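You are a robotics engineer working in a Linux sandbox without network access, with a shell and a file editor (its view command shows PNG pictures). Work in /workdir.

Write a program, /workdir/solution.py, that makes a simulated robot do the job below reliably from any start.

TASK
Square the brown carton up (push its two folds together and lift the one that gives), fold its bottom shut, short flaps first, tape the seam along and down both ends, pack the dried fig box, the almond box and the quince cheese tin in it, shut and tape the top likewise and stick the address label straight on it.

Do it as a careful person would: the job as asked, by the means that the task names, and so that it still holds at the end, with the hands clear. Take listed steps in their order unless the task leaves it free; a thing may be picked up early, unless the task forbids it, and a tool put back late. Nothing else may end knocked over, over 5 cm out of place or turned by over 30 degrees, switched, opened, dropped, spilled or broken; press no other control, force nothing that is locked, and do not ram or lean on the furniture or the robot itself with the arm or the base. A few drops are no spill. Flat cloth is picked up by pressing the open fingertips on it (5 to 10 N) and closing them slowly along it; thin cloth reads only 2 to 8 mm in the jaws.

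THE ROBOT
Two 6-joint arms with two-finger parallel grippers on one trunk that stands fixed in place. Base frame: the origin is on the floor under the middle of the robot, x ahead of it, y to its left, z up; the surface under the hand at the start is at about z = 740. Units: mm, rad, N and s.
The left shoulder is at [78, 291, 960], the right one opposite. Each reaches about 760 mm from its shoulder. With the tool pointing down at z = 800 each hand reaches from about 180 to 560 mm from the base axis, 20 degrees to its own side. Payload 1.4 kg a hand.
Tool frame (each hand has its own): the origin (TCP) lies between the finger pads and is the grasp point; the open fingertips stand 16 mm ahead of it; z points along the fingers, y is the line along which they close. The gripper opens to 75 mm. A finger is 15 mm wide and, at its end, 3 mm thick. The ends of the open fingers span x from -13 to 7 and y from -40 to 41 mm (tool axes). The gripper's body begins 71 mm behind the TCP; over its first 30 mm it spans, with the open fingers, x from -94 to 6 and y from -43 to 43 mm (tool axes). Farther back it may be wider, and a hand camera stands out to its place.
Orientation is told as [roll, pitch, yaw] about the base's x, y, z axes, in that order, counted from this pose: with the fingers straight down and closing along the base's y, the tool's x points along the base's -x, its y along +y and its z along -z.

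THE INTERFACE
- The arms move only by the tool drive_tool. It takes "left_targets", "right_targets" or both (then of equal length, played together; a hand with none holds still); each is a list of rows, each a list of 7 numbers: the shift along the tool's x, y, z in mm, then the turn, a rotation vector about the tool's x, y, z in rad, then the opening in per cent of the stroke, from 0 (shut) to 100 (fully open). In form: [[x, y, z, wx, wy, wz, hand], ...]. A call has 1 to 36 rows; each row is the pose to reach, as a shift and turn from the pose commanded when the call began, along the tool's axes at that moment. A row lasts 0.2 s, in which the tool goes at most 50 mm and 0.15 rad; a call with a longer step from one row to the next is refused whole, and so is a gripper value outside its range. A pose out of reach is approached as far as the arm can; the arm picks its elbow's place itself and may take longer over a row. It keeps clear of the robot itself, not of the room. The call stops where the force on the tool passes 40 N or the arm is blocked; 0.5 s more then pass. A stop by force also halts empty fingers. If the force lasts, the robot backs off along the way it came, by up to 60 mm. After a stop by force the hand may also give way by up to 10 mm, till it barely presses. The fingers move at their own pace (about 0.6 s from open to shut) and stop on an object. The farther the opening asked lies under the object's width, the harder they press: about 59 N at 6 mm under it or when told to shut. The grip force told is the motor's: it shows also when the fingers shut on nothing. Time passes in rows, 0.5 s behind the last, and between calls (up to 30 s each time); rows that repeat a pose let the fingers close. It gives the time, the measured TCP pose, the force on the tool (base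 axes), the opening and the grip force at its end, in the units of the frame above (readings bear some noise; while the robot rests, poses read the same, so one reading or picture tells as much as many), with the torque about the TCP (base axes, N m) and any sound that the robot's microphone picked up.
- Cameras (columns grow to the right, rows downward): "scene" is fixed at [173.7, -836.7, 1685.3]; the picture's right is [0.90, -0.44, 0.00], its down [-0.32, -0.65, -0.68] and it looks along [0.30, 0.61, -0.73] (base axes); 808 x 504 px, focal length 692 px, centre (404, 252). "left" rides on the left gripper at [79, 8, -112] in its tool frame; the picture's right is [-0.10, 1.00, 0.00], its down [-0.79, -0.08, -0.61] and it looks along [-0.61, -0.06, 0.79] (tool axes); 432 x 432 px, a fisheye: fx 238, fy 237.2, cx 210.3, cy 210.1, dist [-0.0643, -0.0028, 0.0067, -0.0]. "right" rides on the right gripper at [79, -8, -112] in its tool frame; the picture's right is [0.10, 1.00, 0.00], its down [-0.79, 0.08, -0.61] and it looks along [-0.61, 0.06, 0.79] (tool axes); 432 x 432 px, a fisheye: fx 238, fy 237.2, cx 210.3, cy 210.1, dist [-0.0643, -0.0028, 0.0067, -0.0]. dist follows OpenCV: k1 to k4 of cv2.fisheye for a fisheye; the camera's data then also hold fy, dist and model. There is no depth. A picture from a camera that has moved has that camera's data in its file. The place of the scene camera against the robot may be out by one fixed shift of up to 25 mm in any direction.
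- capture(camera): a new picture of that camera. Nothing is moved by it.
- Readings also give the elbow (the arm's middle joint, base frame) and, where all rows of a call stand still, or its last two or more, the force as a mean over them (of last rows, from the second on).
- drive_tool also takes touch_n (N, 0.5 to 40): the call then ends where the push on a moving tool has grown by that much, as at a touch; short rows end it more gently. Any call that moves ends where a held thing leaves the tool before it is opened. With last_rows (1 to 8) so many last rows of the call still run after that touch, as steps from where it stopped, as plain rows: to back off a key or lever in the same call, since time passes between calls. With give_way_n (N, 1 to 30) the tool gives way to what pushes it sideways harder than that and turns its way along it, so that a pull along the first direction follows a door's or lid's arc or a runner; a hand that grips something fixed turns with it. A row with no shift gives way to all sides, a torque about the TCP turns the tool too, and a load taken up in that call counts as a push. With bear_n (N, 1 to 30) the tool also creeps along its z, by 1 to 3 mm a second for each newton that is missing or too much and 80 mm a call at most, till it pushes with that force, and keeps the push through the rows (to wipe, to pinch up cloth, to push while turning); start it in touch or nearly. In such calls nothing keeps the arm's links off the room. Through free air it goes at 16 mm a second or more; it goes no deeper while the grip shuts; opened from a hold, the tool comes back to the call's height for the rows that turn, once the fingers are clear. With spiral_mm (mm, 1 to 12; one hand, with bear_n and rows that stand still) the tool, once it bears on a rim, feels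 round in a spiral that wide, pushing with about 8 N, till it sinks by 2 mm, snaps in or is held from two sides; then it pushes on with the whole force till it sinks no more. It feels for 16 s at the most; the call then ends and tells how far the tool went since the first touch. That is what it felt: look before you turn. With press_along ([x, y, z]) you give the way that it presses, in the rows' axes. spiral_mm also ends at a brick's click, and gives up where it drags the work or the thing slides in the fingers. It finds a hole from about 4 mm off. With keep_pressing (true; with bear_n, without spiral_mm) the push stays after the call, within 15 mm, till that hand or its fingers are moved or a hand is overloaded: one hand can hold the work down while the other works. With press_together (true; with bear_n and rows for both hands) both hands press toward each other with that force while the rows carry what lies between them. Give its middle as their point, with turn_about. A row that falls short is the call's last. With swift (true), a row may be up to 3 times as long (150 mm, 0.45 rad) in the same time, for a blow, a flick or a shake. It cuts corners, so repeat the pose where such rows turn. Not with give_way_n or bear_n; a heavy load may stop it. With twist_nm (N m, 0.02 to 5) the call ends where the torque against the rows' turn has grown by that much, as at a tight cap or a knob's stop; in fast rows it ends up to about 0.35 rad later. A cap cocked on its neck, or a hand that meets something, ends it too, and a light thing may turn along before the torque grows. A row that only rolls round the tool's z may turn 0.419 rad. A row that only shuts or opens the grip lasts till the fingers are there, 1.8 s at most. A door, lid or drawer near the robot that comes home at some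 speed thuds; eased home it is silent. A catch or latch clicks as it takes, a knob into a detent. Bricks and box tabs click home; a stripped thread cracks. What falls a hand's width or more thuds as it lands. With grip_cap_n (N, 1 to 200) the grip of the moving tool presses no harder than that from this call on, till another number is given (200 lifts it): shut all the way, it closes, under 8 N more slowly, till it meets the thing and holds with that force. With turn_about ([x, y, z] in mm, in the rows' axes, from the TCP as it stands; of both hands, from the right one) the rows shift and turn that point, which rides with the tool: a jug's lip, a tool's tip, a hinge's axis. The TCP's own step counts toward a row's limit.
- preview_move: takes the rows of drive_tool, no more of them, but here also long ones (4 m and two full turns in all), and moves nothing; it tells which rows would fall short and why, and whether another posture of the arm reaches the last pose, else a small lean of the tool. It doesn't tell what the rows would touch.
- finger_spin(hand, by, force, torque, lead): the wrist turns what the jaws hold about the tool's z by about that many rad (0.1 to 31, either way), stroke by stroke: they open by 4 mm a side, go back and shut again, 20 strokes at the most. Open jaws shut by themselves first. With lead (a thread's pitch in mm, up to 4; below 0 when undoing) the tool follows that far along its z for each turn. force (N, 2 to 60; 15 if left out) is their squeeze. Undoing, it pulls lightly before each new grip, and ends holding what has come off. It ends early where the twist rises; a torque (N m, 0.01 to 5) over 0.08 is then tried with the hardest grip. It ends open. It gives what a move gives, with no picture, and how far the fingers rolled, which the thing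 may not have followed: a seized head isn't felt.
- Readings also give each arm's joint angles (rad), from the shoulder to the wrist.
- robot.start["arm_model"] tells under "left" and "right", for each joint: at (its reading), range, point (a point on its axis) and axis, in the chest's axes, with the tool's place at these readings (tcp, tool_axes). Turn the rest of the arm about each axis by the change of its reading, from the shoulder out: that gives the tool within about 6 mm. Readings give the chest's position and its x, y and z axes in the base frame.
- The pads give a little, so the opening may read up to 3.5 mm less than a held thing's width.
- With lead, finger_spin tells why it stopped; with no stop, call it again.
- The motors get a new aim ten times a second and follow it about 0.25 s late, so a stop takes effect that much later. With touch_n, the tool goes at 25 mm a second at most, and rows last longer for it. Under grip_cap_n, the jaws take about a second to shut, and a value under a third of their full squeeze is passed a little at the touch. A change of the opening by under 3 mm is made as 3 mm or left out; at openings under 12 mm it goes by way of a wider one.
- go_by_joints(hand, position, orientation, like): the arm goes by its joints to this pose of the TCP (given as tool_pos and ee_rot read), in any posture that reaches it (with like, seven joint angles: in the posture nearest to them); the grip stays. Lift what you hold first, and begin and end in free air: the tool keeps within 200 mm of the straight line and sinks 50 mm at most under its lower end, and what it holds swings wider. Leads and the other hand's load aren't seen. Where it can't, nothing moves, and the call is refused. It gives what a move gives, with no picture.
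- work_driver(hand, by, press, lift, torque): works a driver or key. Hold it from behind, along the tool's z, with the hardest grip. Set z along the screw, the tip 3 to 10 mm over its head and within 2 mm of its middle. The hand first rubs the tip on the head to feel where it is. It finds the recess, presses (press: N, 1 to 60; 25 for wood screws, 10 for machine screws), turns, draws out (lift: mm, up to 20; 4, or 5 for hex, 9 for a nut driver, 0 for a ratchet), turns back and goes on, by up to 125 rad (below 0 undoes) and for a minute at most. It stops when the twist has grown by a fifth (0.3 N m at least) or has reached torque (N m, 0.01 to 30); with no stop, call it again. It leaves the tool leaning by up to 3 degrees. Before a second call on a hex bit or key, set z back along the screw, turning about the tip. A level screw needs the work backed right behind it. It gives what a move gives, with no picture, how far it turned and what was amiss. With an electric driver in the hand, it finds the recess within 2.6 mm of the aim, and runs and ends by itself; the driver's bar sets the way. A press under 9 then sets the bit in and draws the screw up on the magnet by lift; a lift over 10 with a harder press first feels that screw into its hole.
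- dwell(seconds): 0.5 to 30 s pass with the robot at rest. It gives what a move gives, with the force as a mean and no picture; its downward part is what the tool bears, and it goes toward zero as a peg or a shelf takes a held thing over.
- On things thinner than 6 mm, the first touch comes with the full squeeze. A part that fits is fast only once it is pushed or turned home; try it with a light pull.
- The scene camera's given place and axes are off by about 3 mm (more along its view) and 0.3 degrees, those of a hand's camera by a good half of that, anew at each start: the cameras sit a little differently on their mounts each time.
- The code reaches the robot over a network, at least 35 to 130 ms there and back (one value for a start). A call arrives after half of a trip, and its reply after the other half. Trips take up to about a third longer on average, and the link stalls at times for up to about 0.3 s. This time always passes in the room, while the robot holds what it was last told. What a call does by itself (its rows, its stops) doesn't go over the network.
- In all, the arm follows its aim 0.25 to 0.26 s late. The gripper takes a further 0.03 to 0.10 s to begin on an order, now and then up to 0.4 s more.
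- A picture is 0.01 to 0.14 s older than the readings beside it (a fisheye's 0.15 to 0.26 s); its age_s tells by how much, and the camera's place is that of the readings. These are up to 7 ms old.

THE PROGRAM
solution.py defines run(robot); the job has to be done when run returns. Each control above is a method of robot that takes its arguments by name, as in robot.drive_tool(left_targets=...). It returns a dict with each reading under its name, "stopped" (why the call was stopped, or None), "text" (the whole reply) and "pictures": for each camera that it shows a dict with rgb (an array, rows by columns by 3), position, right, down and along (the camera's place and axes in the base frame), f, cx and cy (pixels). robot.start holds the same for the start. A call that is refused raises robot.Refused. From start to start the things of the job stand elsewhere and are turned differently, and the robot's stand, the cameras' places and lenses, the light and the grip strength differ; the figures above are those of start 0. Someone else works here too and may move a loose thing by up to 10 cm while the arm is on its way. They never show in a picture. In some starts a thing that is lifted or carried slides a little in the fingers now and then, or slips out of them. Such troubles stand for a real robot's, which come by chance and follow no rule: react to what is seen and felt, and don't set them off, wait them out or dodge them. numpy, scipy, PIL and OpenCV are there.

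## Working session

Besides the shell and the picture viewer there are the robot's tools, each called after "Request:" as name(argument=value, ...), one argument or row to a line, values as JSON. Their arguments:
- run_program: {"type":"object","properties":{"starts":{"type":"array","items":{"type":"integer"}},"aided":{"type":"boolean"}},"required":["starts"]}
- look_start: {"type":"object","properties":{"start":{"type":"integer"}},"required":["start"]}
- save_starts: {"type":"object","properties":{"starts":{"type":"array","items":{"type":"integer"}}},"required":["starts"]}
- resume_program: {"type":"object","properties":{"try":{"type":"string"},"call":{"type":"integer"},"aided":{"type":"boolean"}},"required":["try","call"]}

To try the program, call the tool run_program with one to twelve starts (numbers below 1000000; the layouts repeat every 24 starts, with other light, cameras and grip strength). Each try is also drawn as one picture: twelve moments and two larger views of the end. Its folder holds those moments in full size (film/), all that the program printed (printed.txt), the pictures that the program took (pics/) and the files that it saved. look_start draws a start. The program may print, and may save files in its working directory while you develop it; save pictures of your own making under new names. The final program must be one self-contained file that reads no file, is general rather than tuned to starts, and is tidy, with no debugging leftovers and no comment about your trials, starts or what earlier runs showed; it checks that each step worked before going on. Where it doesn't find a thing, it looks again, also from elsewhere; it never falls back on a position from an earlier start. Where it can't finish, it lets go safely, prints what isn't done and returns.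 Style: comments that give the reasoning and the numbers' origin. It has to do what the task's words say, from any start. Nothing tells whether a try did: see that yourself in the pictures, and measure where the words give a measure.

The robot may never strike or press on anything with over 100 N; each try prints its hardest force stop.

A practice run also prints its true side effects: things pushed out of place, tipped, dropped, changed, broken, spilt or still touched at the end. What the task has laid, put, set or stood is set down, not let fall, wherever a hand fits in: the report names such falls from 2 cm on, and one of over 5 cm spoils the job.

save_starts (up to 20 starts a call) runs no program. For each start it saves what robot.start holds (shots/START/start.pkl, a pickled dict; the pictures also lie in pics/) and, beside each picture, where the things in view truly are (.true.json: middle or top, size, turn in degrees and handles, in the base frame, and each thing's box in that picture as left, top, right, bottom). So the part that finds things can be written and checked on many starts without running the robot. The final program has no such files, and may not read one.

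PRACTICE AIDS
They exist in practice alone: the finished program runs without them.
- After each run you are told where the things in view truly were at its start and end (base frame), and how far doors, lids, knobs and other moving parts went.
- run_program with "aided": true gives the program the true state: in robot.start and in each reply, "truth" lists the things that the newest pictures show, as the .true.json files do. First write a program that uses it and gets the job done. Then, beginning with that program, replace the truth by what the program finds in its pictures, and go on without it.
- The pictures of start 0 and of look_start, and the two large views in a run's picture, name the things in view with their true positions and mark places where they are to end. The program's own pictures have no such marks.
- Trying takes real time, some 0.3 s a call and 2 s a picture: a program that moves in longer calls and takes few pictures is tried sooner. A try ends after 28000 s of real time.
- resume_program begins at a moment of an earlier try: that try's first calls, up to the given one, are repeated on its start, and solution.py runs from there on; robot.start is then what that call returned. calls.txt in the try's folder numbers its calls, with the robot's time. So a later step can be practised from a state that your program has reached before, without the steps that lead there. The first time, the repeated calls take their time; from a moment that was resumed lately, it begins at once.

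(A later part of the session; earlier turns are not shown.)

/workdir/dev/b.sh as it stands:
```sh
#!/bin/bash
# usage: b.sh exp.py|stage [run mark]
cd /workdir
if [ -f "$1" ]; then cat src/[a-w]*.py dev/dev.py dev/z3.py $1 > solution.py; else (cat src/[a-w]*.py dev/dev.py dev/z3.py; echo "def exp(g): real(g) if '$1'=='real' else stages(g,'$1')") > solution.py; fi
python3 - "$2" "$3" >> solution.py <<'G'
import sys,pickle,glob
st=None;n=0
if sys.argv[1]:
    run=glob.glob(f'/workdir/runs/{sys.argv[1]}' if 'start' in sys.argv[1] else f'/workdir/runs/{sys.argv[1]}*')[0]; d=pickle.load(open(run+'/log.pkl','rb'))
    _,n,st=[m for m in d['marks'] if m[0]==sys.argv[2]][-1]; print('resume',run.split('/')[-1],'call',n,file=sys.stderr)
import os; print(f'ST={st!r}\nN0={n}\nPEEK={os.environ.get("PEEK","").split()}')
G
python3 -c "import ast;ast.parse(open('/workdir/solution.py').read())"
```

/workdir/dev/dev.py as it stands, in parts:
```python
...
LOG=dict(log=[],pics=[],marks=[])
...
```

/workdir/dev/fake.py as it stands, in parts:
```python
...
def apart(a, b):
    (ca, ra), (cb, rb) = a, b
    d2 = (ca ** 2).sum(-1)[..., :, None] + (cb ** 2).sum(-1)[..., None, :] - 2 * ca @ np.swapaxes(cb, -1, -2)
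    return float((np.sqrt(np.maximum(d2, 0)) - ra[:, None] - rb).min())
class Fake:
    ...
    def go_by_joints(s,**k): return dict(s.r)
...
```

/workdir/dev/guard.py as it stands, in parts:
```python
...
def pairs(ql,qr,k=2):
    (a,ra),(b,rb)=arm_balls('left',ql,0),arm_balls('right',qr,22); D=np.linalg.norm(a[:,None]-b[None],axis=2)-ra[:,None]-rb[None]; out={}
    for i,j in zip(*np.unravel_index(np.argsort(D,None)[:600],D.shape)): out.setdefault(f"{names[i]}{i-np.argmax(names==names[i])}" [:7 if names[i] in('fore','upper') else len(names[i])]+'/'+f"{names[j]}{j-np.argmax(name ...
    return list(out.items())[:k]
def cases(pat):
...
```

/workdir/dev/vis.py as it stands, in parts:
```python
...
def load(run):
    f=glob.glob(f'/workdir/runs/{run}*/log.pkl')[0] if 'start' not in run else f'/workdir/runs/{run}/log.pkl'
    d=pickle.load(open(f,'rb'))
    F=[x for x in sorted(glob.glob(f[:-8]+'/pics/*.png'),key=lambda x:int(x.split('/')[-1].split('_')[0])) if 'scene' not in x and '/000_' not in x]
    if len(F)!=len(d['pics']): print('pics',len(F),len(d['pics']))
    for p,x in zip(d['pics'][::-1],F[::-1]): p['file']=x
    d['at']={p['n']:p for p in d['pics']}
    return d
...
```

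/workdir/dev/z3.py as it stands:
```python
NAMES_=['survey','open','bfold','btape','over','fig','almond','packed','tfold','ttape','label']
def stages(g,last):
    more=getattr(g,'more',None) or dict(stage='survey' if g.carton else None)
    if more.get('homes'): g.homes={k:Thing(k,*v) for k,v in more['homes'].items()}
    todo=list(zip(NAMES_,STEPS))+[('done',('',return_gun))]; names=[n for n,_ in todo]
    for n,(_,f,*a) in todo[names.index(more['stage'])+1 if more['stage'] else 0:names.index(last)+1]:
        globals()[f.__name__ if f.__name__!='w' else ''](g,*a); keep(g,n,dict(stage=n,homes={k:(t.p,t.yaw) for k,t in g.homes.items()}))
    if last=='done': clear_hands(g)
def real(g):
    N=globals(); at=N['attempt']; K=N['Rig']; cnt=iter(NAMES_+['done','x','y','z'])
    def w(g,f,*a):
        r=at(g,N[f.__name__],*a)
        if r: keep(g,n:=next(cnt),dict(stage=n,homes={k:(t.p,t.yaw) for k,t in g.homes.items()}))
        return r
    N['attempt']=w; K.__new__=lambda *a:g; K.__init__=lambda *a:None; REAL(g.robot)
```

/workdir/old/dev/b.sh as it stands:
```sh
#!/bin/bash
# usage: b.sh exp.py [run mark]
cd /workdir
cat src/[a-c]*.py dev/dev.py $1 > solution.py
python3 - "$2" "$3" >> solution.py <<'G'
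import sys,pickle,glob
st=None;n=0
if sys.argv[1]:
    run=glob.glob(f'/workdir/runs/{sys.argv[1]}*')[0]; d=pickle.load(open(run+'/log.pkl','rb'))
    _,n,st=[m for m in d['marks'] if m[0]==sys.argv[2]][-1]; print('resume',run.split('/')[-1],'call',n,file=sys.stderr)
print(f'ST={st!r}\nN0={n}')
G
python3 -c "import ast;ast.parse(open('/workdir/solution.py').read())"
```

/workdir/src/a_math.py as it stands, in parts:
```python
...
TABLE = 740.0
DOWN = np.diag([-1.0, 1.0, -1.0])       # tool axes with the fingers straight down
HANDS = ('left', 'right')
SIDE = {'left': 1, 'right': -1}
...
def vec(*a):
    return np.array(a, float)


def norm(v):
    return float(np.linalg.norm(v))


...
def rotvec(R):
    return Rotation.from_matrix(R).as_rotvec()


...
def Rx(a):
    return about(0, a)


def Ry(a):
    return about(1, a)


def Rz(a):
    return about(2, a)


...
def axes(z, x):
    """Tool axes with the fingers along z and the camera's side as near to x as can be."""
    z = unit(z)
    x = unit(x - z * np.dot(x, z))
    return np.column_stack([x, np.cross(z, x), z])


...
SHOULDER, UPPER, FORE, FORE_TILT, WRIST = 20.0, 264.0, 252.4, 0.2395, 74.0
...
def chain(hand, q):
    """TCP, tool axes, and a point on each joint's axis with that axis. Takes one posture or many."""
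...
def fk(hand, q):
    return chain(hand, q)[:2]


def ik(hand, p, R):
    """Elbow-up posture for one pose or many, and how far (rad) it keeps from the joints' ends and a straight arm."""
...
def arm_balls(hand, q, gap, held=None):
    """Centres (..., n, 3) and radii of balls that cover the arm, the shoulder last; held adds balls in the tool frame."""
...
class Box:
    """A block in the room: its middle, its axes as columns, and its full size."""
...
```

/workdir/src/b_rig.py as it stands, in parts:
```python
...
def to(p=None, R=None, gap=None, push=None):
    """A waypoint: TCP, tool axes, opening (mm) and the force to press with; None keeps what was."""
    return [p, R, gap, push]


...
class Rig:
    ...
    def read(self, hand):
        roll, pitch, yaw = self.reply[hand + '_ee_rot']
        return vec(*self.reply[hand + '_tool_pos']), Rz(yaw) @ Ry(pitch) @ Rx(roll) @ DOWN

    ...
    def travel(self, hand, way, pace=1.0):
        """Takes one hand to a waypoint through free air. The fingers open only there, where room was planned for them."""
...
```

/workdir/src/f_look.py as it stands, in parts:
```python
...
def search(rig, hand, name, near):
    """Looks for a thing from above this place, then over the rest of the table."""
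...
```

```bash
cd /workdir; export OMP_NUM_THREADS=1; cat > /tmp/g0.py <<'E'
exec(open('dev/guard.py').read().split("if __name__")[0])
out=[]
for name,ev,l,seq,L in cases('07[134]_start*'):
    if l['push'][2]>-5: continue
    out.append((bool(ev),l['sent'].round(4).tolist(),[r['sent'].round(4).tolist() for r in seq]))
    if ev: print(name,[ (k,str(v)[:300]) for k,v in L[ev[0]]['r'].items() if 'meet' in str(v)][:1])
pickle.dump(out,open('/tmp/gcases.pkl','wb')); print(len(out))
for o in out[:3]: print(o[0],o[1],o[2][0],o[2][-1])
E
python3 /tmp/g0.py; cat dev/e8.py | head -30
```

```text
074_start1 [('right hand out of reach, approached as far as the arm can', 'row 1 (row 1: the arm would meet the other arm; short by 6.0 mm and 0.017 rad)')]
074_start6 [('right hand out of reach, approached as far as the arm can', 'row 1 (row 1: the arm would meet the other arm; short by 5.0 mm and 0.017 rad)')]
074_start6 [('right hand out of reach, approached as far as the arm can', 'row 1 (row 1: the arm would meet the other arm; short by 9.0 mm and 0.052 rad)')]
074_start7 [('right hand out of reach, approached as far as the arm can', 'row 2 (row 2: the arm would meet the other arm; short by 9.0 mm and 0.035 rad)')]
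21
False [0.8003, 0.7236, 1.1836, 1.1504, 1.6623, 1.2879] [1.1724, 1.0113, 1.1847, -0.7409, 2.4451, -1.4965] [1.1842, 1.3312, 0.7431, -0.6347, 2.5387, -1.5305]
False [0.9062, 0.6738, 1.2119, 1.2058, 1.4553, -1.6997] [1.205, 0.9943, 1.2486, -0.7404, 2.532, -1.5407] [1.2214, 1.2801, 0.8691, -0.6526, 2.6238, -1.5497]
False [0.9036, 0.6761, 1.2739, 1.1756, 1.8588, 1.8974] [1.2299, 1.0506, 1.1458, -0.7305, 2.5838, -1.5762] [1.2423, 1.3683, 0.7014, -0.6175, 2.6597, -1.5927]
def exp(g):
    # right gripper hangs at T; left camera looks at it
    T=vec(400,-100,880); cam=vec(79,8,-112); al=unit(vec(-.61,-.06,.79))
    def view(d,dist,roll):
        # left tool so that the target lies toward the tool's +z, off to +x side
        R=axes(d,x=roll); tgt=T+vec(0,0,60); return tgt-R@(cam+dist*unit(vec(-.15,0,1))),R
    for yaw,grip in((0,100),(-75,100),(-75,0),(75,100)):
        p,R=view(unit(vec(.45,-1,-.1)),250,vec(0,0,-1))
        print(ik('left',p,R),ik('right',T,Rz(yaw*D)@R0))
        g.swing(left=(p,R,0),right=(T,Rz(yaw*D)@R0,grip)); g.wait(.6); g.snap('left')
```

```bash
cd /workdir; export OMP_NUM_THREADS=1; python3 - <<'E'
import pickle
C=pickle.load(open('/tmp/gcases.pkl','rb'))
open('dev/gp.py','w').write('CASES='+repr([(c[0],c[1],c[2][0],c[2][-1]) for c in C])+'''
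def exp(g):
    rb=g.robot.robot; rng=np.random.default_rng(1); out=[]
    def jump(h,q):
        p,R=fk(h,q); return rb.go_by_joints(hand=h,position=p.tolist(),orientation=Rotation.from_matrix(R@DOWN).as_euler('xyz').tolist(),like=[q[0],q[1],0,*q[2:]])
    row=lambda a,b,w:[*a[1].T@(b[0]-a[0]),*rotvec(a[1].T@b[1]),w]
    _,ql,qr,qe=CASES[0]; ql,qr=np.array(ql),np.array(qr)
    l0=ql+vec(-.25,-.25,0,.25,0,0); r0=qr+vec(0,-.1,0,.1,0,0)
    jump('left',l0); jump('right',r0)
    for k in range(4):
        L=[l0+(ql+vec(.2,0,0,0,0,0)-l0)*t for t in np.linspace(0,1,12)[1:]]; Rr=[r0+(qr-r0)*t for t in np.linspace(0,1,12)[1:]]
        if k==1: L+=L[::-1]+L; Rr+=Rr[::-1]+Rr
        if k==2: L=L[-1:]; Rr=Rr[-1:]
        t=_time.time()
        kw=dict(left_targets=[row(fk('left',l0),fk('left',q),0) for q in L],right_targets=[row(fk('right',r0),fk('right',q),30) for q in Rr])
        if k==3: del kw['right_targets']
        r=rb.preview_move(**kw); print(_time.time()-t,{k:v for k,v in r.items() if k!='pictures'})
''')
E
dev/b.sh dev/gp.py
```

```text
(no output)
```

Request:
run_program(
  starts=[0],
  aided=true,
)

```text
start 0: the program ran to its end; ended at 1 s after 2 calls; force stops 0; side effects: none; picture: runs/075_start0/film.png
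truly, at the start (base frame, mm): dried fig box middle [366.0, 179.0, 758.0], turned -112.0 degrees; brown carton inside top [440.0, -5.0, 818.0], turned -90.0 degrees; almond box middle [435.0, 340.0, 757.0], turned -50.0 degrees; quince cheese tin middle [385.0, -335.0, 762.0], turned -90.0 degrees; address label middle [595.0, 250.0, 815.0], turned -90.0 degrees; brown carton back bottom flap middle [396.0, -155.0, 751.0], turned to 0.0 degrees (shut 90.0, open 0.0); brown carton right bottom flap middle [400.0, -185.0, 744.0], turned to -0.0 degrees (shut 90.0, open 0.0); brown carton front bottom flap middle [396.0, -5.0, 742.0], turned to 0.0 degrees (shut 90.0, open 0.0); brown carton left bottom flap middle [400.0, 25.0, 748.0], turned to 0.0 degrees (shut 90.0, open 0.0); brown carton back wall middle [490.0, -155.0, 751.0], turned to 178.0 degrees (shut 90.0, open 0.0); brown carton right wall middle [490.0, -185.0, 744.0], turned to 2.0 degrees (shut 90.0, open 0.0); brown carton left wall middle [490.0, 25.0, 748.0], turned to 2.0 degrees (shut 90.0, open 0.0); brown carton back top flap middle [584.0, -155.0, 751.0], turned to 0.0 degrees (shut 90.0, open 0.0); brown carton right top flap middle [580.0, -185.0, 744.0], turned to -0.0 degrees (shut 90.0, open 0.0); brown carton front top flap middle [584.0, -5.0, 742.0], turned to 0.0 degrees (shut 90.0, open 0.0); brown carton left top flap middle [580.0, 25.0, 748.0], turned to 0.0 degrees (shut 90.0, open 0.0)
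truly, at the end (base frame, mm): dried fig box middle [366.0, 179.0, 758.0], turned -112.0 degrees; brown carton inside top [440.0, -5.0, 818.0], turned -90.0 degrees; almond box middle [435.0, 340.0, 757.0], turned -50.0 degrees; quince cheese tin middle [385.0, -335.0, 762.0], turned -90.0 degrees; address label middle [595.0, 250.0, 815.0], turned -90.0 degrees; brown carton back bottom flap middle [396.0, -155.0, 751.0], turned to 0.0 degrees (shut 90.0, open 0.0); brown carton right bottom flap middle [400.0, -185.0, 744.0], turned to -0.0 degrees (shut 90.0, open 0.0); brown carton front bottom flap middle [396.0, -5.0, 742.0], turned to 0.0 degrees (shut 90.0, open 0.0); brown carton left bottom flap middle [400.0, 25.0, 748.0], turned to 0.0 degrees (shut 90.0, open 0.0); brown carton left wall middle [490.0, 25.0, 748.0], turned to 2.0 degrees (shut 90.0, open 0.0); brown carton back wall middle [490.0, -155.0, 751.0], turned to 178.0 degrees (shut 90.0, open 0.0); brown carton right wall middle [490.0, -185.0, 744.0], turned to 2.0 degrees (shut 90.0, open 0.0); brown carton left top flap middle [580.0, 25.0, 748.0], turned to 0.0 degrees (shut 90.0, open 0.0); brown carton front top flap middle [584.0, -5.0, 742.0], turned to 0.0 degrees (shut 90.0, open 0.0); brown carton back top flap middle [584.0, -155.0, 751.0], turned to 0.0 degrees (shut 90.0, open 0.0); brown carton right top flap middle [580.0, -185.0, 744.0], turned to -0.0 degrees (shut 90.0, open 0.0)
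truly, parts that move: brown carton back bottom flap turns from 90 (shut) to 0 (open) degrees: 0 at the start, 0 to 0 on the way, 0 at the end; brown carton right bottom flap turns from 90 (shut) to 0 (open) degrees: -0 at the start, -0 to -0 on the way, -0 at the end; brown carton front bottom flap turns from 90 (shut) to 0 (open) degrees: 0 at the start, 0 to 0 on the way, 0 at the end; brown carton left bottom flap turns from 90 (shut) to 0 (open) degrees: 0 at the start, 0 to 0 on the way, 0 at the end; brown carton back wall turns from 90 (shut) to 0 (open) degrees: 178 at the start, 178 to 178 on the way, 178 at the end; brown carton right wall turns from 90 (shut) to 0 (open) degrees: 2 at the start, 2 to 2 on the way, 2 at the end; brown carton left wall turns from 90 (shut) to 0 (open) degrees: 2 at the start, 2 to 2 on the way, 2 at the end; brown carton back top flap turns from 90 (shut) to 0 (open) degrees: 0 at the start, 0 to 0 on the way, 0 at the end
```

```bash
cd /workdir; cat runs/075_start0/log.txt | cut -c1-900; cat runs/075_start0/calls.txt | cut -c1-300
```

```text
                        ~~~~~~~~~~~~~~~^^^^^^^^^^^^^^^^^^^^^^^^^^^^^^^^^^^^^^^^^^^^^^^^^^^^^^^^^^^^^^^^^^^^^^^^^^^^^^^^^^^^^^^^^^^^^^^^^^^^^^^^^^^^^^^^^^^^^^^^
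           ~~~~~~~~~~~~^^
Refused: it found no way there; nothing moved

END t=0 calls 0 cpu 1
1 1.1 s go_by_joints
```

```bash
cd /workdir; export OMP_NUM_THREADS=1; python3 - <<'E'
s=open('dev/gp.py').read()
s=s.replace("jump('left',l0); jump('right',r0)","g.things={'low':Box((600,0,TABLE),np.eye(3),(900,1400,180))}; g.travel('left',to(vec(330,440,1280),axes(vec(1,.3,-.3),-Z))); g.travel('right',to(*fk('right',r0),22)); g.travel('left',to(*fk('left',l0),0)); l0,r0=(ik(h,*g.arm[h].sent)[0] for h in HANDS)")
open('dev/gp.py','w').write(s)
E
dev/b.sh dev/gp.py
```

```text
(no output)
```

Request:
run_program(
  starts=[0],
  aided=true,
)

```text
start 0: the program ran to its end; ended at 14 s after 8 calls; force stops 0; side effects: none; picture: runs/076_start0/film.png
truly, at the start (base frame, mm): dried fig box middle [366.0, 179.0, 758.0], turned -112.0 degrees; brown carton inside top [440.0, -5.0, 818.0], turned -90.0 degrees; almond box middle [435.0, 340.0, 757.0], turned -50.0 degrees; quince cheese tin middle [385.0, -335.0, 762.0], turned -90.0 degrees; address label middle [595.0, 250.0, 815.0], turned -90.0 degrees; brown carton back bottom flap middle [396.0, -155.0, 751.0], turned to 0.0 degrees (shut 90.0, open 0.0); brown carton right bottom flap middle [400.0, -185.0, 744.0], turned to -0.0 degrees (shut 90.0, open 0.0); brown carton front bottom flap middle [396.0, -5.0, 742.0], turned to 0.0 degrees (shut 90.0, open 0.0); brown carton left bottom flap middle [400.0, 25.0, 748.0], turned to 0.0 degrees (shut 90.0, open 0.0); brown carton back wall middle [490.0, -155.0, 751.0], turned to 178.0 degrees (shut 90.0, open 0.0); brown carton right wall middle [490.0, -185.0, 744.0], turned to 2.0 degrees (shut 90.0, open 0.0); brown carton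 left wall middle [490.0, 25.0, 748.0], turned to 2.0 degrees (shut 90.0, open 0.0); brown carton back top flap middle [584.0, -155.0, 751.0], turned to 0.0 degrees (shut 90.0, open 0.0); brown carton right top flap middle [580.0, -185.0, 744.0], turned to -0.0 degrees (shut 90.0, open 0.0); brown carton front top flap middle [584.0, -5.0, 742.0], turned to 0.0 degrees (shut 90.0, open 0.0); brown carton left top flap middle [580.0, 25.0, 748.0], turned to 0.0 degrees (shut 90.0, open 0.0)
truly, at the end (base frame, mm): dried fig box middle [366.0, 179.0, 758.0], turned -112.0 degrees; brown carton inside top [440.0, -5.0, 818.0], turned -90.0 degrees; almond box middle [435.0, 340.0, 757.0], turned -50.0 degrees; quince cheese tin middle [385.0, -335.0, 762.0], turned -90.0 degrees; address label middle [595.0, 250.0, 815.0], turned -90.0 degrees; brown carton left bottom flap middle [400.0, 25.0, 748.0], turned to 0.0 degrees (shut 90.0, open 0.0); brown carton front bottom flap middle [396.0, -5.0, 742.0], turned to 0.0 degrees (shut 90.0, open 0.0); brown carton left wall middle [490.0, 25.0, 748.0], turned to 2.0 degrees (shut 90.0, open 0.0); brown carton left top flap middle [580.0, 25.0, 748.0], turned to 0.0 degrees (shut 90.0, open 0.0); brown carton back bottom flap middle [396.0, -155.0, 751.0], turned to 0.0 degrees (shut 90.0, open 0.0); brown carton front top flap middle [584.0, -5.0, 742.0], turned to 0.0 degrees (shut 90.0, open 0.0); brown carton back wall middle [490.0, -155.0, 751.0], turned to 178.0 degrees (shut 90.0, open 0.0); label feeder middle [621.0, 250.0, 777.0], turned -90.0 degrees; brown carton right bottom flap middle [400.0, -185.0, 744.0], turned to -0.0 degrees (shut 90.0, open 0.0); brown carton right wall middle [490.0, -185.0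, 744.0], turned to 2.0 degrees (shut 90.0, open 0.0); brown carton back top flap middle [584.0, -155.0, 751.0], turned to 0.0 degrees (shut 90.0, open 0.0)
truly, parts that move: brown carton back bottom flap turns from 90 (shut) to 0 (open) degrees: 0 at the start, 0 to 0 on the way, 0 at the end; brown carton right bottom flap turns from 90 (shut) to 0 (open) degrees: -0 at the start, -0 to -0 on the way, -0 at the end; brown carton front bottom flap turns from 90 (shut) to 0 (open) degrees: 0 at the start, 0 to 0 on the way, 0 at the end; brown carton left bottom flap turns from 90 (shut) to 0 (open) degrees: 0 at the start, 0 to 0 on the way, 0 at the end; brown carton back wall turns from 90 (shut) to 0 (open) degrees: 178 at the start, 178 to 178 on the way, 178 at the end; brown carton right wall turns from 90 (shut) to 0 (open) degrees: 2 at the start, 2 to 2 on the way, 2 at the end; brown carton left wall turns from 90 (shut) to 0 (open) degrees: 2 at the start, 2 to 2 on the way, 2 at the end; brown carton back top flap turns from 90 (shut) to 0 (open) degrees: 0 at the start, 0 to 0 on the way, 0 at the end
```

```bash
cd /workdir; cat runs/076_start0/log.txt | cut -c1-1200
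```

```text
0.3615078926086426 {'stopped': None, 'text': 'left hand would fall short: row 10, 11 (row 10: the arm would meet the other arm; short by 12.0 mm and 0.017 rad; no clear posture reaches the last pose from here; it does with the tool turned by [-0.227, 0.122, -0.035] rad about the base axes)', 'left hand would fall short': 'row 10, 11 (row 10: the arm would meet the other arm; short by 12.0 mm and 0.017 rad; no clear posture reaches the last pose from here; it does with the tool turned by [-0.227, 0.122, -0.035] rad about the base axes)', 'truth': [{'name': 'dried fig box', 'centre': [366.0, 179.0, 758.0], 'size': [100.0, 52.0, 36.0], 'yaw': -112.0, 'tilt': 0, 'foot_top_z': [740.0, 776.0]}, {'name': 'brown carton inside', 'top': [440.0, -5.0, 818.0], 'size': [198.0, 138.0], 'yaw': -90.0}, {'name': 'almond box', 'centre': [435.0, 340.0, 757.0], 'size': [85.0, 50.0, 34.0], 'yaw': -50.0, 'tilt': 0, 'foot_top_z': [740.0, 774.0]}, {'name': 'quince cheese tin', 'centre': [385.0, -335.0, 762.0], 'size': [52.0, 52.0, 44.0], 'yaw': -90.0, 'tilt': 0, 'foot_top_z': [740.0, 784.0]}, {'name': 'address label', 'centre': [595.0, 250.0, 815.0], 'size': [76.0, 114.0, 0.0], 'yaw': -90.0, 'tilt': 0, 'f
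0.3173863887786865 {'stopped': None, 'text': 'left hand would fall short: row 10, 11, 12, 13, 32, 33 (row 10: the arm would meet the other arm; short by 12.0 mm and 0.017 rad; no clear posture reaches the last pose from here; it does with the tool turned by [-0.227, 0.122, -0.035] rad about the base axes)', 'left hand would fall short': 'row 10, 11, 12, 13, 32, 33 (row 10: the arm would meet the other arm; short by 12.0 mm and 0.017 rad; no clear posture reaches the last pose from here; it does with the tool turned by [-0.227, 0.122, -0.035] rad about the base axes)', 'truth': [{'name': 'dried fig box', 'centre': [366.0, 179.0, 758.0], 'size': [100.0, 52.0, 36.0], 'yaw': -112.0, 'tilt': 0, 'foot_top_z': [740.0, 776.0]}, {'name': 'brown carton inside', 'top': [440.0, -5.0, 818.0], 'size': [198.0, 138.0], 'yaw': -90.0}, {'name': 'almond box', 'centre': [435.0, 340.0, 757.0], 'size': [85.0, 50.0, 34.0], 'yaw': -50.0, 'tilt': 0, 'foot_top_z': [740.0, 774.0]}, {'name': 'quince cheese tin', 'centre': [385.0, -335.0, 762.0], 'size': [52.0, 52.0, 44.0], 'yaw': -90.0, 'tilt': 0, 'foot_top_z': [740.0, 784.0]}, {'name': 'address label', 'centre': [595.0, 250.0, 815.0], 'size': [76.0, 114.0, 0
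0.1472775936126709 {'stopped': None, 'text': 'left hand would fall short: row 1 (row 1: the arm would meet the other arm; short by 37.0 mm and 0.07 rad; no clear posture reaches the last pose from here; it does with the tool turned by [-0.227, 0.122, -0.035] rad about the base axes)', 'left hand would fall short': 'row 1 (row 1: the arm would meet the other arm; short by 37.0 mm and 0.07 rad; no clear posture reaches the last pose from here; it does with the tool turned by [-0.227, 0.122, -0.035] rad about the base axes)', 'truth': [{'name': 'dried fig box', 'centre': [366.0, 179.0, 758.0], 'size': [100.0, 52.0, 36.0], 'yaw': -112.0, 'tilt': 0, 'foot_top_z': [740.0, 776.0]}, {'name': 'brown carton inside', 'top': [440.0, -5.0, 818.0], 'size': [198.0, 138.0], 'yaw': -90.0}, {'name': 'almond box', 'centre': [435.0, 340.0, 757.0], 'size': [85.0, 50.0, 34.0], 'yaw': -50.0, 'tilt': 0, 'foot_top_z': [740.0, 774.0]}, {'name': 'quince cheese tin', 'centre': [385.0, -335.0, 762.0], 'size': [52.0, 52.0, 44.0], 'yaw': -90.0, 'tilt': 0, 'foot_top_z': [740.0, 784.0]}, {'name': 'address label', 'centre': [595.0, 250.0, 815.0], 'size': [76.0, 114.0, 0.0], 'yaw': -90.0, 'tilt': 0, 'foot_top_z': [8
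0.1441056728363037 {'stopped': None, 'text': 'left hand would fall short: row 10, 11 (row 10: the arm would meet the other arm; short by 5.0 mm and 0.017 rad; no clear posture reaches the last pose from here; it does with the tool turned by [-0.227, 0.122, -0.035] rad about the base axes)', 'left hand would fall short': 'row 10, 11 (row 10: the arm would meet the other arm; short by 5.0 mm and 0.017 rad; no clear posture reaches the last pose from here; it does with the tool turned by [-0.227, 0.122, -0.035] rad about the base axes)', 'truth': [{'name': 'dried fig box', 'centre': [366.0, 179.0, 758.0], 'size': [100.0, 52.0, 36.0], 'yaw': -112.0, 'tilt': 0, 'foot_top_z': [740.0, 776.0]}, {'name': 'brown carton inside', 'top': [440.0, -5.0, 818.0], 'size': [198.0, 138.0], 'yaw': -90.0}, {'name': 'almond box', 'centre': [435.0, 340.0, 757.0], 'size': [85.0, 50.0, 34.0], 'yaw': -50.0, 'tilt': 0, 'foot_top_z': [740.0, 774.0]}, {'name': 'quince cheese tin', 'centre': [385.0, -335.0, 762.0], 'size': [52.0, 52.0, 44.0], 'yaw': -90.0, 'tilt': 0, 'foot_top_z': [740.0, 784.0]}, {'name': 'address label', 'centre': [595.0, 250.0, 815.0], 'size': [76.0, 114.0, 0.0], 'yaw': -90.0, 'tilt': 0, 'foo
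END t=14 calls 4 cpu 1
```

```bash
cd /workdir; export OMP_NUM_THREADS=1; python3 - <<'E'
s=open('dev/gp.py').read()
s=s[:s.index('    for k in range(4)')]+'''    gap=lambda a,b:float(apart(arm_balls('left',a,0),arm_balls('right',b,22)))
    for base in (1.3,-1.5):
      l0=ql+vec(-.25,-.25,0,.25,0,0); l0[5]=base; g.travel('left',to(*fk('left',l0),0)); l0=ik('left',*g.arm['left'].sent)[0]
      n=0
      while n<450:
        _,a,b,e=CASES[rng.integers(len(CASES))]; a=np.array(a)+rng.normal(0,1,6)*vec(.1,.2,.25,.2,.25,0); a[5]=base+rng.uniform(-1,.7)*np.sign(base)
        b=np.array(b)+(np.array(e)-b)*rng.random()+rng.normal(0,1,6)*vec(.06,.15,.2,.15,.15,.2)
        if min(ik('left',*fk('left',a))[1],ik('right',*fk('right',b))[1])<.08: continue
        T=np.linspace(0,1.25,26); D=np.array([gap(l0+(a-l0)*t,r0+(b-r0)*t) for t in T])
        if D.min()>5: continue
        t1=T[np.argmax(D<5)]; t0=T[max(np.argmax(D<55)-1,0)]; T=np.r_[np.linspace(0,t0,5)[1:],np.linspace(t0,t1+.05,32)[1:]]
        L=[l0+(a-l0)*t for t in T]; Rr=[r0+(b-r0)*t for t in T]
        try: r=rb.preview_move(left_targets=[row(fk('left',l0),fk('left',q),0) for q in L],right_targets=[row(fk('right',r0),fk('right',q),30) for q in Rr])
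        except rb.Refused as e: continue
        n+=1; out.append((L,Rr,{k:v for k,v in r.items() if 'short' in k}))
    LOG['gp']=out
'''
open('dev/gp.py','w').write(s)
E
dev/b.sh dev/gp.py
```

```text
(no output)
```

Request:
run_program(
  starts=[0],
)

```text
start 0: the program ran to its end; ended at 93 s after 907 calls; force stops 0; side effects: none; picture: runs/077_start0/film.png
truly, at the start (base frame, mm): dried fig box middle [366.0, 179.0, 758.0], turned -112.0 degrees; brown carton inside top [440.0, -5.0, 818.0], turned -90.0 degrees; almond box middle [435.0, 340.0, 757.0], turned -50.0 degrees; quince cheese tin middle [385.0, -335.0, 762.0], turned -90.0 degrees; address label middle [595.0, 250.0, 815.0], turned -90.0 degrees; brown carton back bottom flap middle [396.0, -155.0, 751.0], turned to 0.0 degrees (shut 90.0, open 0.0); brown carton right bottom flap middle [400.0, -185.0, 744.0], turned to -0.0 degrees (shut 90.0, open 0.0); brown carton front bottom flap middle [396.0, -5.0, 742.0], turned to 0.0 degrees (shut 90.0, open 0.0); brown carton left bottom flap middle [400.0, 25.0, 748.0], turned to 0.0 degrees (shut 90.0, open 0.0); brown carton back wall middle [490.0, -155.0, 751.0], turned to 178.0 degrees (shut 90.0, open 0.0); brown carton right wall middle [490.0, -185.0, 744.0], turned to 2.0 degrees (shut 90.0, open 0.0); brown carton left wall middle [490.0, 25.0, 748.0], turned to 2.0 degrees (shut 90.0, open 0.0); brown carton back top flap middle [584.0, -155.0, 751.0], turned to 0.0 degrees (shut 90.0, open 0.0); brown carton right top flap middle [580.0, -185.0, 744.0], turned to -0.0 degrees (shut 90.0, open 0.0); brown carton front top flap middle [584.0, -5.0, 742.0], turned to 0.0 degrees (shut 90.0, open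 0.0); brown carton left top flap middle [580.0, 25.0, 748.0], turned to 0.0 degrees (shut 90.0, open 0.0)
truly, at the end (base frame, mm): dried fig box middle [366.0, 179.0, 758.0], turned -112.0 degrees; brown carton inside top [440.0, -5.0, 818.0], turned -90.0 degrees; almond box middle [435.0, 340.0, 757.0], turned -50.0 degrees; quince cheese tin middle [385.0, -335.0, 762.0], turned -90.0 degrees; address label middle [595.0, 250.0, 815.0], turned -90.0 degrees; brown carton left bottom flap middle [400.0, 25.0, 748.0], turned to 0.0 degrees (shut 90.0, open 0.0); brown carton left wall middle [490.0, 25.0, 748.0], turned to 2.0 degrees (shut 90.0, open 0.0); brown carton front bottom flap middle [396.0, -5.0, 742.0], turned to 0.0 degrees (shut 90.0, open 0.0); brown carton left top flap middle [580.0, 25.0, 748.0], turned to 0.0 degrees (shut 90.0, open 0.0); label feeder middle [621.0, 250.0, 777.0], turned -90.0 degrees; brown carton front top flap middle [584.0, -5.0, 742.0], turned to 0.0 degrees (shut 90.0, open 0.0); brown carton back bottom flap middle [396.0, -155.0, 751.0], turned to 0.0 degrees (shut 90.0, open 0.0); brown carton back wall middle [490.0, -155.0, 751.0], turned to 178.0 degrees (shut 90.0, open 0.0); brown carton back top flap middle [584.0, -155.0, 751.0], turned to 0.0 degrees (shut 90.0, open 0.0); brown carton right bottom flap middle [400.0, -185.0, 744.0], turned to -0.0 degrees (shut 90.0, open 0.0); brown carton right wall middle [490.0, -185.0, 744.0], turned to 2.0 degrees (shut 90.0, open 0.0)
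truly, parts that move: brown carton back bottom flap turns from 90 (shut) to 0 (open) degrees: 0 at the start, 0 to 0 on the way, 0 at the end; brown carton right bottom flap turns from 90 (shut) to 0 (open) degrees: -0 at the start, -0 to -0 on the way, -0 at the end; brown carton front bottom flap turns from 90 (shut) to 0 (open) degrees: 0 at the start, 0 to 0 on the way, 0 at the end; brown carton left bottom flap turns from 90 (shut) to 0 (open) degrees: 0 at the start, 0 to 0 on the way, 0 at the end; brown carton back wall turns from 90 (shut) to 0 (open) degrees: 178 at the start, 178 to 178 on the way, 178 at the end; brown carton right wall turns from 90 (shut) to 0 (open) degrees: 2 at the start, 2 to 2 on the way, 2 at the end; brown carton left wall turns from 90 (shut) to 0 (open) degrees: 2 at the start, 2 to 2 on the way, 2 at the end; brown carton back top flap turns from 90 (shut) to 0 (open) degrees: 0 at the start, 0 to 0 on the way, 0 at the end
```

```bash
cd /workdir; cat runs/077_start0/log.txt | cut -c1-400
```

```text
END t=58 calls 7 cpu 27
```

```bash
cd /workdir; export OMP_NUM_THREADS=1; cat > dev/gfit.py <<'E'
exec(open('dev/guard.py').read().split("if __name__")[0])
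from collections import Counter,defaultdict
out=pickle.load(open('runs/077_start0/log.pkl','rb'))['gp']; B=[]; why=Counter()
for L,R,r in out:
    ev=[(int(re.search(r'\(row (\d+)',v).group(1)),re.search(r'\(row \d+: ([^;]*)',v).group(1)) for v in r.values()]
    if not ev: why['none']+=1; continue
    n,w=min(ev); why[w]+=1
    if 'other arm' in w and n>5: B.append(((L[n-1]+L[n-2])/2,(R[n-1]+R[n-2])/2))
if __name__=='__main__':
  print(why,len(B)); D=defaultdict(list)
  for l,r in B:
    (k,d),=pairs(l,r,1); D[k].append(d)
  for k,v in sorted(D.items(),key=lambda kv:-len(kv[1]))[:25]: print(k,len(v),np.percentile(v,[0,10,50,90,100]))
E
python3 dev/gfit.py
```

```text
Counter({'none': 900}) 0
```

```bash
cd /workdir; export OMP_NUM_THREADS=1; python3 - <<'E'
exec(open('dev/guard.py').read().split("if __name__")[0])
out=pickle.load(open('runs/077_start0/log.pkl','rb'))['gp']
for L,R,r in out[:5]: print(r,[pairs(L[i],R[i],1) for i in (0,3,4,20,-1)])
E
tail -5 runs/077_start0/calls.txt; head -12 runs/077_start0/calls.txt; cat runs/077_start0/printed.txt | head
```

```text
{} [[('plate/cam', -10)], [('plate/cam', -10)], [('plate/cam', -10)], [('plate/cam', -7)], [('plate/cam', -5)]]
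{} [[('plate/cam', -10)], [('plate/cam', -10)], [('plate/cam', -10)], [('plate/cam', -13)], [('plate/cam', -11)]]
{} [[('plate/cam', -10)], [('plate/cam', -10)], [('plate/cam', -10)], [('plate/cam', -10)], [('plate/cam', -10)]]
{} [[('plate/cam', -10)], [('plate/cam', -10)], [('plate/cam', -10)], [('plate/cam', -8)], [('plate/cam', -6)]]
{} [[('plate/cam', -10)], [('plate/cam', -10)], [('plate/cam', -10)], [('plate/cam', -10)], [('plate/cam', -9)]]
903 92.6 s preview_move
904 92.7 s preview_move
905 92.8 s preview_move
906 92.8 s preview_move
907 92.9 s preview_move
1 4.0 s drive_tool
2 8.2 s drive_tool
3 9.8 s drive_tool
4 14.0 s drive_tool
5 15.0 s drive_tool
6 15.1 s preview_move
7 15.2 s preview_move
8 15.3 s preview_move
9 15.4 s preview_move
10 15.4 s preview_move
11 15.5 s preview_move
12 15.6 s preview_move
```

```bash
cd /workdir; export OMP_NUM_THREADS=1; python3 - <<'E'
exec(open('dev/guard.py').read().split("if __name__")[0])
s=open('dev/gp.py').read(); exec(s.split('\n')[0])
_,ql,qr,qe=CASES[0]; ql,qr=np.array(ql),np.array(qr); r0=qr+vec(0,-.1,0,.1,0,0)
for d in ((-.25,-.25,0,.25),(-.5,-.25,0,.25),(-.6,-.1,0,.1),(-.7,-.1,0,.1)):
  for base in(1.3,-1.5):
    l0=ql+vec(*d,0,0); l0[5]=base; print(d,base,pairs(l0,r0,2),fk('left',l0)[0])
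s=s.replace("vec(-.25,-.25,0,.25,0,0)","vec(-.65,-.15,0,.15,0,0)").replace("if D.min()>5: continue","if D.min()>0 or D[0]<40: continue").replace("D<5)","D<0)").replace("n<450","n<600")
open('dev/gp.py','w').write(s)
E
dev/b.sh dev/gp.py
```

```text
(-0.25, -0.25, 0, 0.25) 1.3 [('plate/cam', -12), ('finger/cam', -7)] [385.4  68.4 990.1]
(-0.25, -0.25, 0, 0.25) -1.5 [('plate/cam', -6), ('finger/cam', 6)] [437.4 137.8 998.7]
(-0.5, -0.25, 0, 0.25) 1.3 [('hmotor/finger', -10), ('finger/finger', -4)] [432.6 156.1 990.1]
(-0.5, -0.25, 0, 0.25) -1.5 [('hmotor/finger', -10), ('finger/finger', -10)] [465.8 236.2 998.7]
(-0.6, -0.1, 0, 0.1) 1.3 [('hmotor/finger', 0), ('upper0/wmotor', 17)] [481.1 186.7 931.8]
(-0.6, -0.1, 0, 0.1) -1.5 [('hmotor/finger', 0), ('upper0/wmotor', 17)] [506.1 269.7 940.4]
(-0.7, -0.1, 0, 0.1) 1.3 [('rod/finger', 9), ('hmotor/finger', 22)] [490.3 229.3 931.8]
(-0.7, -0.1, 0, 0.1) -1.5 [('hmotor/finger', 23), ('upper0/wmotor', 29)] [506.9 314.4 940.4]
```

```bash
cd /workdir; export OMP_NUM_THREADS=1; python3 - <<'E'
exec(open('dev/guard.py').read().split("if __name__")[0])
s=open('dev/gp.py').read(); exec(s.split('\n')[0])
_,ql,qr,qe=CASES[0]; ql,qr=np.array(ql),np.array(qr); r0=qr+vec(0,.1,0,-.1,0,0); print(fk('left',ql)[0],fk('right',qr)[0],chain('right',qr)[2],chain('left',ql)[2])
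for d in ((0,-.25,0,.25),(0,-.4,0,.3),(0,-.2,-.3,.3),(-.1,-.3,-.3,.3),(.1,-.1,-.3,.2)):
  for base in(1.3,-1.5):
    l0=ql+vec(*d,0,0); l0[5]=base; print(d,base,pairs(l0,r0,2),fk('left',l0)[0],ik('left',*fk('left',l0))[1])
E
```

```text
[356.8 -44.7 890.1] [ 445.4  214.5 1018.8] [[  60.  -300.   960. ]
 [  67.8 -281.6  960. ]
 [ 154.6  -75.3 1100.1]
 [ 245.3  140.2 1005.2]
 [ 273.8  207.9 1013.7]
 [ 273.8  207.9 1013.7]] [[  60.   300.   960. ]
 [  73.9  285.6  960. ]
 [ 195.7  160.2 1157.8]
 [ 370.6  -20.  1133.4]
 [ 375.   -24.5 1059.7]
 [ 375.   -24.5 1059.7]]
(0, -0.25, 0, 0.25) 1.3 [('cam/fore5', -3), ('cam/upper0', 9)] [318.   -4.9 990.1] 0.1345999999999996
(0, -0.25, 0, 0.25) -1.5 [('finger/cam', 44), ('plate/fore3', 51)] [385.5  49.5 998.7] 0.1345999999999996
(0, -0.4, 0, 0.3) 1.3 [('cam/fore5', -9), ('rod/fore5', 20)] [ 303.5   10.  1044.4] 0.08460000000000067
(0, -0.4, 0, 0.3) -1.5 [('plate/fore4', 44), ('plate/fore3', 51)] [ 370.4   65.  1053.8] 0.08459999999999934
(0, -0.2, -0.3, 0.3) 1.3 [('cam/fore5', 28), ('cam/upper0', 47)] [ 347.6  -35.4 1050.9] 0.08459999999999956
(0, -0.2, -0.3, 0.3) -1.5 [('upper2/wmotor', 81), ('plate/fore4', 84)] [ 413.8   20.3 1060.9] 0.08459999999999956
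(-0.1, -0.3, -0.3, 0.3) 1.3 [('cam/fore5', 56), ('cam/fore4', 79)] [ 371.1    2.2 1092.4] 0.08460000000000067
(-0.1, -0.3, -0.3, 0.3) -1.5 [('upper2/wmotor', 90), ('upper1/wmotor', 99)] [ 430.6   64.9 1103. ] 0.08460000000000067
(0.1, -0.1, -0.3, 0.2) 1.3 [('cam/upper0', 20), ('cam/fore5', 34)] [ 331.9  -86.6 1012.9] 0.18459999999999965
(0.1, -0.1, -0.3, 0.2) -1.5 [('upper2/wmotor', 77), ('upper1/wmotor', 79)] [ 403.3  -37.8 1022.9] 0.18459999999999965
```

```bash
cd /workdir; export OMP_NUM_THREADS=1; sed -i 's/vec(-.65,-.15,0,.15,0,0)/vec(-.1,-.3,-.35,.25,0,0)/g; s/r0=qr+vec(0,-.1,0,.1,0,0)/r0=qr+vec(0,.1,0,-.1,0,0)/' dev/gp.py; dev/b.sh dev/gp.py
```

```text
(no output)
```

Request:
run_program(
  starts=[0],
  aided=true,
)

```text
start 0: the program ran to its end; ended at 123 s after 1207 calls; force stops 0; side effects: none; picture: runs/078_start0/film.png
truly, at the start (base frame, mm): dried fig box middle [366.0, 179.0, 758.0], turned -112.0 degrees; brown carton inside top [440.0, -5.0, 818.0], turned -90.0 degrees; almond box middle [435.0, 340.0, 757.0], turned -50.0 degrees; quince cheese tin middle [385.0, -335.0, 762.0], turned -90.0 degrees; address label middle [595.0, 250.0, 815.0], turned -90.0 degrees; brown carton back bottom flap middle [396.0, -155.0, 751.0], turned to 0.0 degrees (shut 90.0, open 0.0); brown carton right bottom flap middle [400.0, -185.0, 744.0], turned to -0.0 degrees (shut 90.0, open 0.0); brown carton front bottom flap middle [396.0, -5.0, 742.0], turned to 0.0 degrees (shut 90.0, open 0.0); brown carton left bottom flap middle [400.0, 25.0, 748.0], turned to 0.0 degrees (shut 90.0, open 0.0); brown carton back wall middle [490.0, -155.0, 751.0], turned to 178.0 degrees (shut 90.0, open 0.0); brown carton right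 wall middle [490.0, -185.0, 744.0], turned to 2.0 degrees (shut 90.0, open 0.0); brown carton left wall middle [490.0, 25.0, 748.0], turned to 2.0 degrees (shut 90.0, open 0.0); brown carton back top flap middle [584.0, -155.0, 751.0], turned to 0.0 degrees (shut 90.0, open 0.0); brown carton right top flap middle [580.0, -185.0, 744.0], turned to -0.0 degrees (shut 90.0, open 0.0); brown carton front top flap middle [584.0, -5.0, 742.0], turned to 0.0 degrees (shut 90.0, open 0.0); brown carton left top flap middle [580.0, 25.0, 748.0], turned to 0.0 degrees (shut 90.0, open 0.0)
truly, at the end (base frame, mm): dried fig box middle [366.0, 179.0, 758.0], turned -112.0 degrees; brown carton inside top [440.0, -5.0, 818.0], turned -90.0 degrees; almond box middle [435.0, 340.0, 757.0], turned -50.0 degrees; quince cheese tin middle [385.0, -335.0, 762.0], turned -90.0 degrees; address label middle [595.0, 250.0, 815.0], turned -90.0 degrees; label feeder middle [621.0, 250.0, 777.0], turned -90.0 degrees; brown carton left bottom flap middle [400.0, 25.0, 748.0], turned to 0.0 degrees (shut 90.0, open 0.0); brown carton left wall middle [490.0, 25.0, 748.0], turned to 2.0 degrees (shut 90.0, open 0.0); brown carton front bottom flap middle [396.0, -5.0, 742.0], turned to 0.0 degrees (shut 90.0, open 0.0); brown carton left top flap middle [580.0, 25.0, 748.0], turned to 0.0 degrees (shut 90.0, open 0.0); brown carton front top flap middle [584.0, -5.0, 742.0], turned to 0.0 degrees (shut 90.0, open 0.0); brown carton back bottom flap middle [396.0, -155.0, 751.0], turned to 0.0 degrees (shut 90.0, open 0.0); brown carton back wall middle [490.0, -155.0, 751.0], turned to 178.0 degrees (shut 90.0, open 0.0)
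truly, parts that move: brown carton back bottom flap turns from 90 (shut) to 0 (open) degrees: 0 at the start, 0 to 0 on the way, 0 at the end; brown carton right bottom flap turns from 90 (shut) to 0 (open) degrees: -0 at the start, -0 to -0 on the way, -0 at the end; brown carton front bottom flap turns from 90 (shut) to 0 (open) degrees: 0 at the start, 0 to 0 on the way, 0 at the end; brown carton left bottom flap turns from 90 (shut) to 0 (open) degrees: 0 at the start, 0 to 0 on the way, 0 at the end; brown carton back wall turns from 90 (shut) to 0 (open) degrees: 178 at the start, 178 to 178 on the way, 178 at the end; brown carton right wall turns from 90 (shut) to 0 (open) degrees: 2 at the start, 2 to 2 on the way, 2 at the end; brown carton left wall turns from 90 (shut) to 0 (open) degrees: 2 at the start, 2 to 2 on the way, 2 at the end; brown carton back top flap turns from 90 (shut) to 0 (open) degrees: 0 at the start, 0 to 0 on the way, 0 at the end
```

```bash
cd /workdir; export OMP_NUM_THREADS=1; cat runs/078_start0/log.txt | cut -c1-400; sed -i 's/077/078/' dev/gfit.py; python3 dev/gfit.py
```

```text
END t=72 calls 7 cpu 43
Counter({'the arm would meet the other arm': 655, 'none': 528, "the arm would meet the robot's body": 15, 'joint 6 at its end (1 is at the shoulder)': 2}) 655
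cam/fore5 133 [ 0. 14. 25. 34. 43.]
upper1/wmotor 96 [-4.   5.  12.  24.5 41. ]
fore3/fore4 39 [15.  20.8 26.  33.6 40. ]
upper0/wmotor 38 [12.  13.7 21.  27.  30. ]
fore3/fore3 37 [-9.  -5.2 12.  25.4 37. ]
upper0/fore3 30 [ 0.  14.4 26.5 37.6 47. ]
cam/upper0 30 [16.  24.7 33.  39.  40. ]
upper1/fore2 22 [-4.   6.3 16.  32.6 33. ]
plate/cam 21 [-9. -1. 20. 39. 41.]
fore3/fore5 21 [-3. 11. 21. 28. 30.]
upper2/wmotor 16 [ 0.  2.  9. 27. 30.]
wmid/cam 15 [-11.  -2.   5.  15.  28.]
upper0/fore2 13 [ 5.   6.  14.  20.8 25. ]
cam/cam 12 [-11.    0.2   6.5  18.3  47. ]
fore1/cam 11 [ 4.  4.  8. 15. 23.]
hmotor/cam 11 [-14.  -6.  -1.  20.  27.]
fore2/fore5 11 [ 7. 15. 27. 31. 33.]
fore2/fore4 11 [23. 23. 25. 31. 31.]
upper0/fore4 10 [19.  28.  40.5 50.1 51. ]
upper1/fore1 10 [ 2.  2. 10. 19. 28.]
fore3/fore2 9 [ 0.   2.4  9.  23.8 27. ]
cam/upper1 4 [-4.  -2.2  2.   9.  12. ]
fore4/wmotor 4 [ 6.   6.6  8.  10.8 12. ]
upper1/fore3 4 [20.  20.3 27.  35.1 36. ]
fore2/fore3 4 [-8.  -8.  -2.   7.5  9. ]
```

```bash
cd /workdir; export OMP_NUM_THREADS=1; cat > dev/gfit2.py <<'E'
exec(open('dev/gfit.py').read().split("if __name__=='__main__':\n  print")[0])
F=[]
for L,R,r in out:
    ev=[int(re.search(r'\(row (\d+)',v).group(1)) for v in r.values()]; n=min(ev+[36])
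    if n>7 and not ev: F+=[(L[i],R[i]) for i in (34,26,18)]
B=np.array(B);F=np.array(F); print(B.shape,F.shape)
def frames(h,q):
    s=SIDE[h]; p,R,pts,_=chain(h,q); q=q.T; A=Rz(-s*q[0]); Bm=A@Ry(q[1]+q[2]+q[3]); C=Bm@Rx(-s*(q[4]-np.pi/2))
    M=np.diag([1,s if MIRROR else 1,1])
    return [(pts[:,1],A@Ry(q[1])@M),(pts[:,2],A@Ry(q[1]+q[2]-FORE_TILT)@M),(pts[:,3],Bm@M),(pts[:,4],C@M),(p,R@M)]
import sys; MIRROR=int(sys.argv[1])
# link, a, b, r
C0=[(0,0,0,0,0,0,264,52),(0,0,-20,264,0,20,264,55),(1,-55,0,10,0,0,252,48),(1,0,0,0,-55,0,30,50),(2,0,0,0,0,0,60,44),(3,0,0,0,55,0,0,46),(4,-44,0,-160,-44,0,-90,45),(4,0,0,-117,87,0,-121,30),(4,-80,0,-72,-5,0,-72,40),(4,-30,0,-40,0,0,10,18)]
link=[c[0] for c in C0]; x0=np.array([c[1:] for c in C0],float)
FR={k:(frames('left',D[:,0]),frames('right',D[:,1])) for k,D in(('B',B),('F',F))}
def seg(fr,x): return [np.stack([fr[l][0]+fr[l][1]@x[i,k:k+3] for i,l in enumerate(link)],1) for k in(0,3)]
def sd(a,b,c,d):
    a,b,c,d=a[:,:,None],b[:,:,None],c[:,None],d[:,None]; u,v,w=b-a,d-c,a-c; dot=lambda x,y:(x*y).sum(-1)
    A,Bq,C,D,E=dot(u,u)+1e-6,dot(u,v),dot(v,v)+1e-6,dot(u,w),dot(v,w)
    s=np.clip((Bq*E-C*D)/(A*C-Bq*Bq+1e-6),0,1); t=np.clip((Bq*s+E)/C,0,1); s=np.clip((Bq*t-D)/A,0,1)
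    return np.linalg.norm(w+u*s[...,None]-v*t[...,None],axis=-1)
def G(x,k):
    l,r=FR[k]; return sd(*seg(l,x),*seg(r,x))-x[:,6][:,None]-x[:,6][None]
def res(x):
    x=x.reshape(x0.shape); return np.r_[G(x,'B').min((1,2)),np.minimum(G(x,'F').min((1,2)),0),(x-x0).ravel()*.08]
f=least_squares(res,x0.ravel(),loss='soft_l1',f_scale=3,max_nfev=40); x=f.x.reshape(x0.shape); g=G(x,'B'); m=g.min((1,2))
print(np.percentile(m,[0,1,10,50,90,99,100]),np.percentile(G(x,'F').min((1,2)),[0,1,5]))
k=np.argmin(g.reshape(len(g),-1),1); cnt=np.bincount(np.r_[k//len(x),k%len(x)],minlength=len(x))
for l,r,c in zip(link,x,cnt): print(l,r.round(),c)
E
python3 dev/gfit2.py 1 & python3 dev/gfit2.py 0 > /tmp/o0; wait; cat /tmp/o0
```

```text
(655, 2, 6) (1584, 2, 6)
[-3.  -2.6 -1.8  0.8  6.8 15.3 17.9] [-3.2 -2.4 -1.8]
0 [210. -19. -93.  14.  17. 356.   2.] 96
0 [  84. -110.  235.  -29.  192.  291.    2.] 171
1 [-124.  -41.   18.   35.    5.  198.    2.] 249
1 [ -16. -131.   29.  -72.  119.  127.    1.] 199
2 [  71.   17.  -28.  172. -148.   85.    1.] 127
3 [-141.  -24.    1.  186.   38.   -9.    1.] 94
4 [ -43.  -11. -158.  -39.   17.  -76.    0.] 4
4 [  27.   38. -346.  150.  103.  -11.    1.] 223
4 [-189.    7. -100.  228.  -21. -202.    1.] 87
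4 [-76.  95.   1. 113. -56. -46.   1.] 60
(655, 2, 6) (1584, 2, 6)
[-5.6 -4.8 -2.6  1.1  7.9 17.9 23.7] [-5.8 -3.5 -2.2]
0 [107. -41.  19.  24.  73. 373.   3.] 70
0 [ 20. -98. 267. -70.  30. 293.   4.] 107
1 [-146.    3.   46.  117.   54.  206.    2.] 158
1 [  86.  141.  -11.  -76. -107.   48.    4.] 325
2 [ 31. -62. -14. 162. 240. 194.   1.] 108
3 [-290.  -20.  -31.   46.   27.   -6.   -1.] 146
4 [ -13.  -49. -181.  -41.   23.  -97.    1.] 14
4 [   3.   35. -328.  160.   -5.   95.    1.] 278
4 [-201.  -49.  -95.   77.   47. -130.    1.] 62
4 [-42. -25. -67.  81. -98. -95.   0.] 42
```

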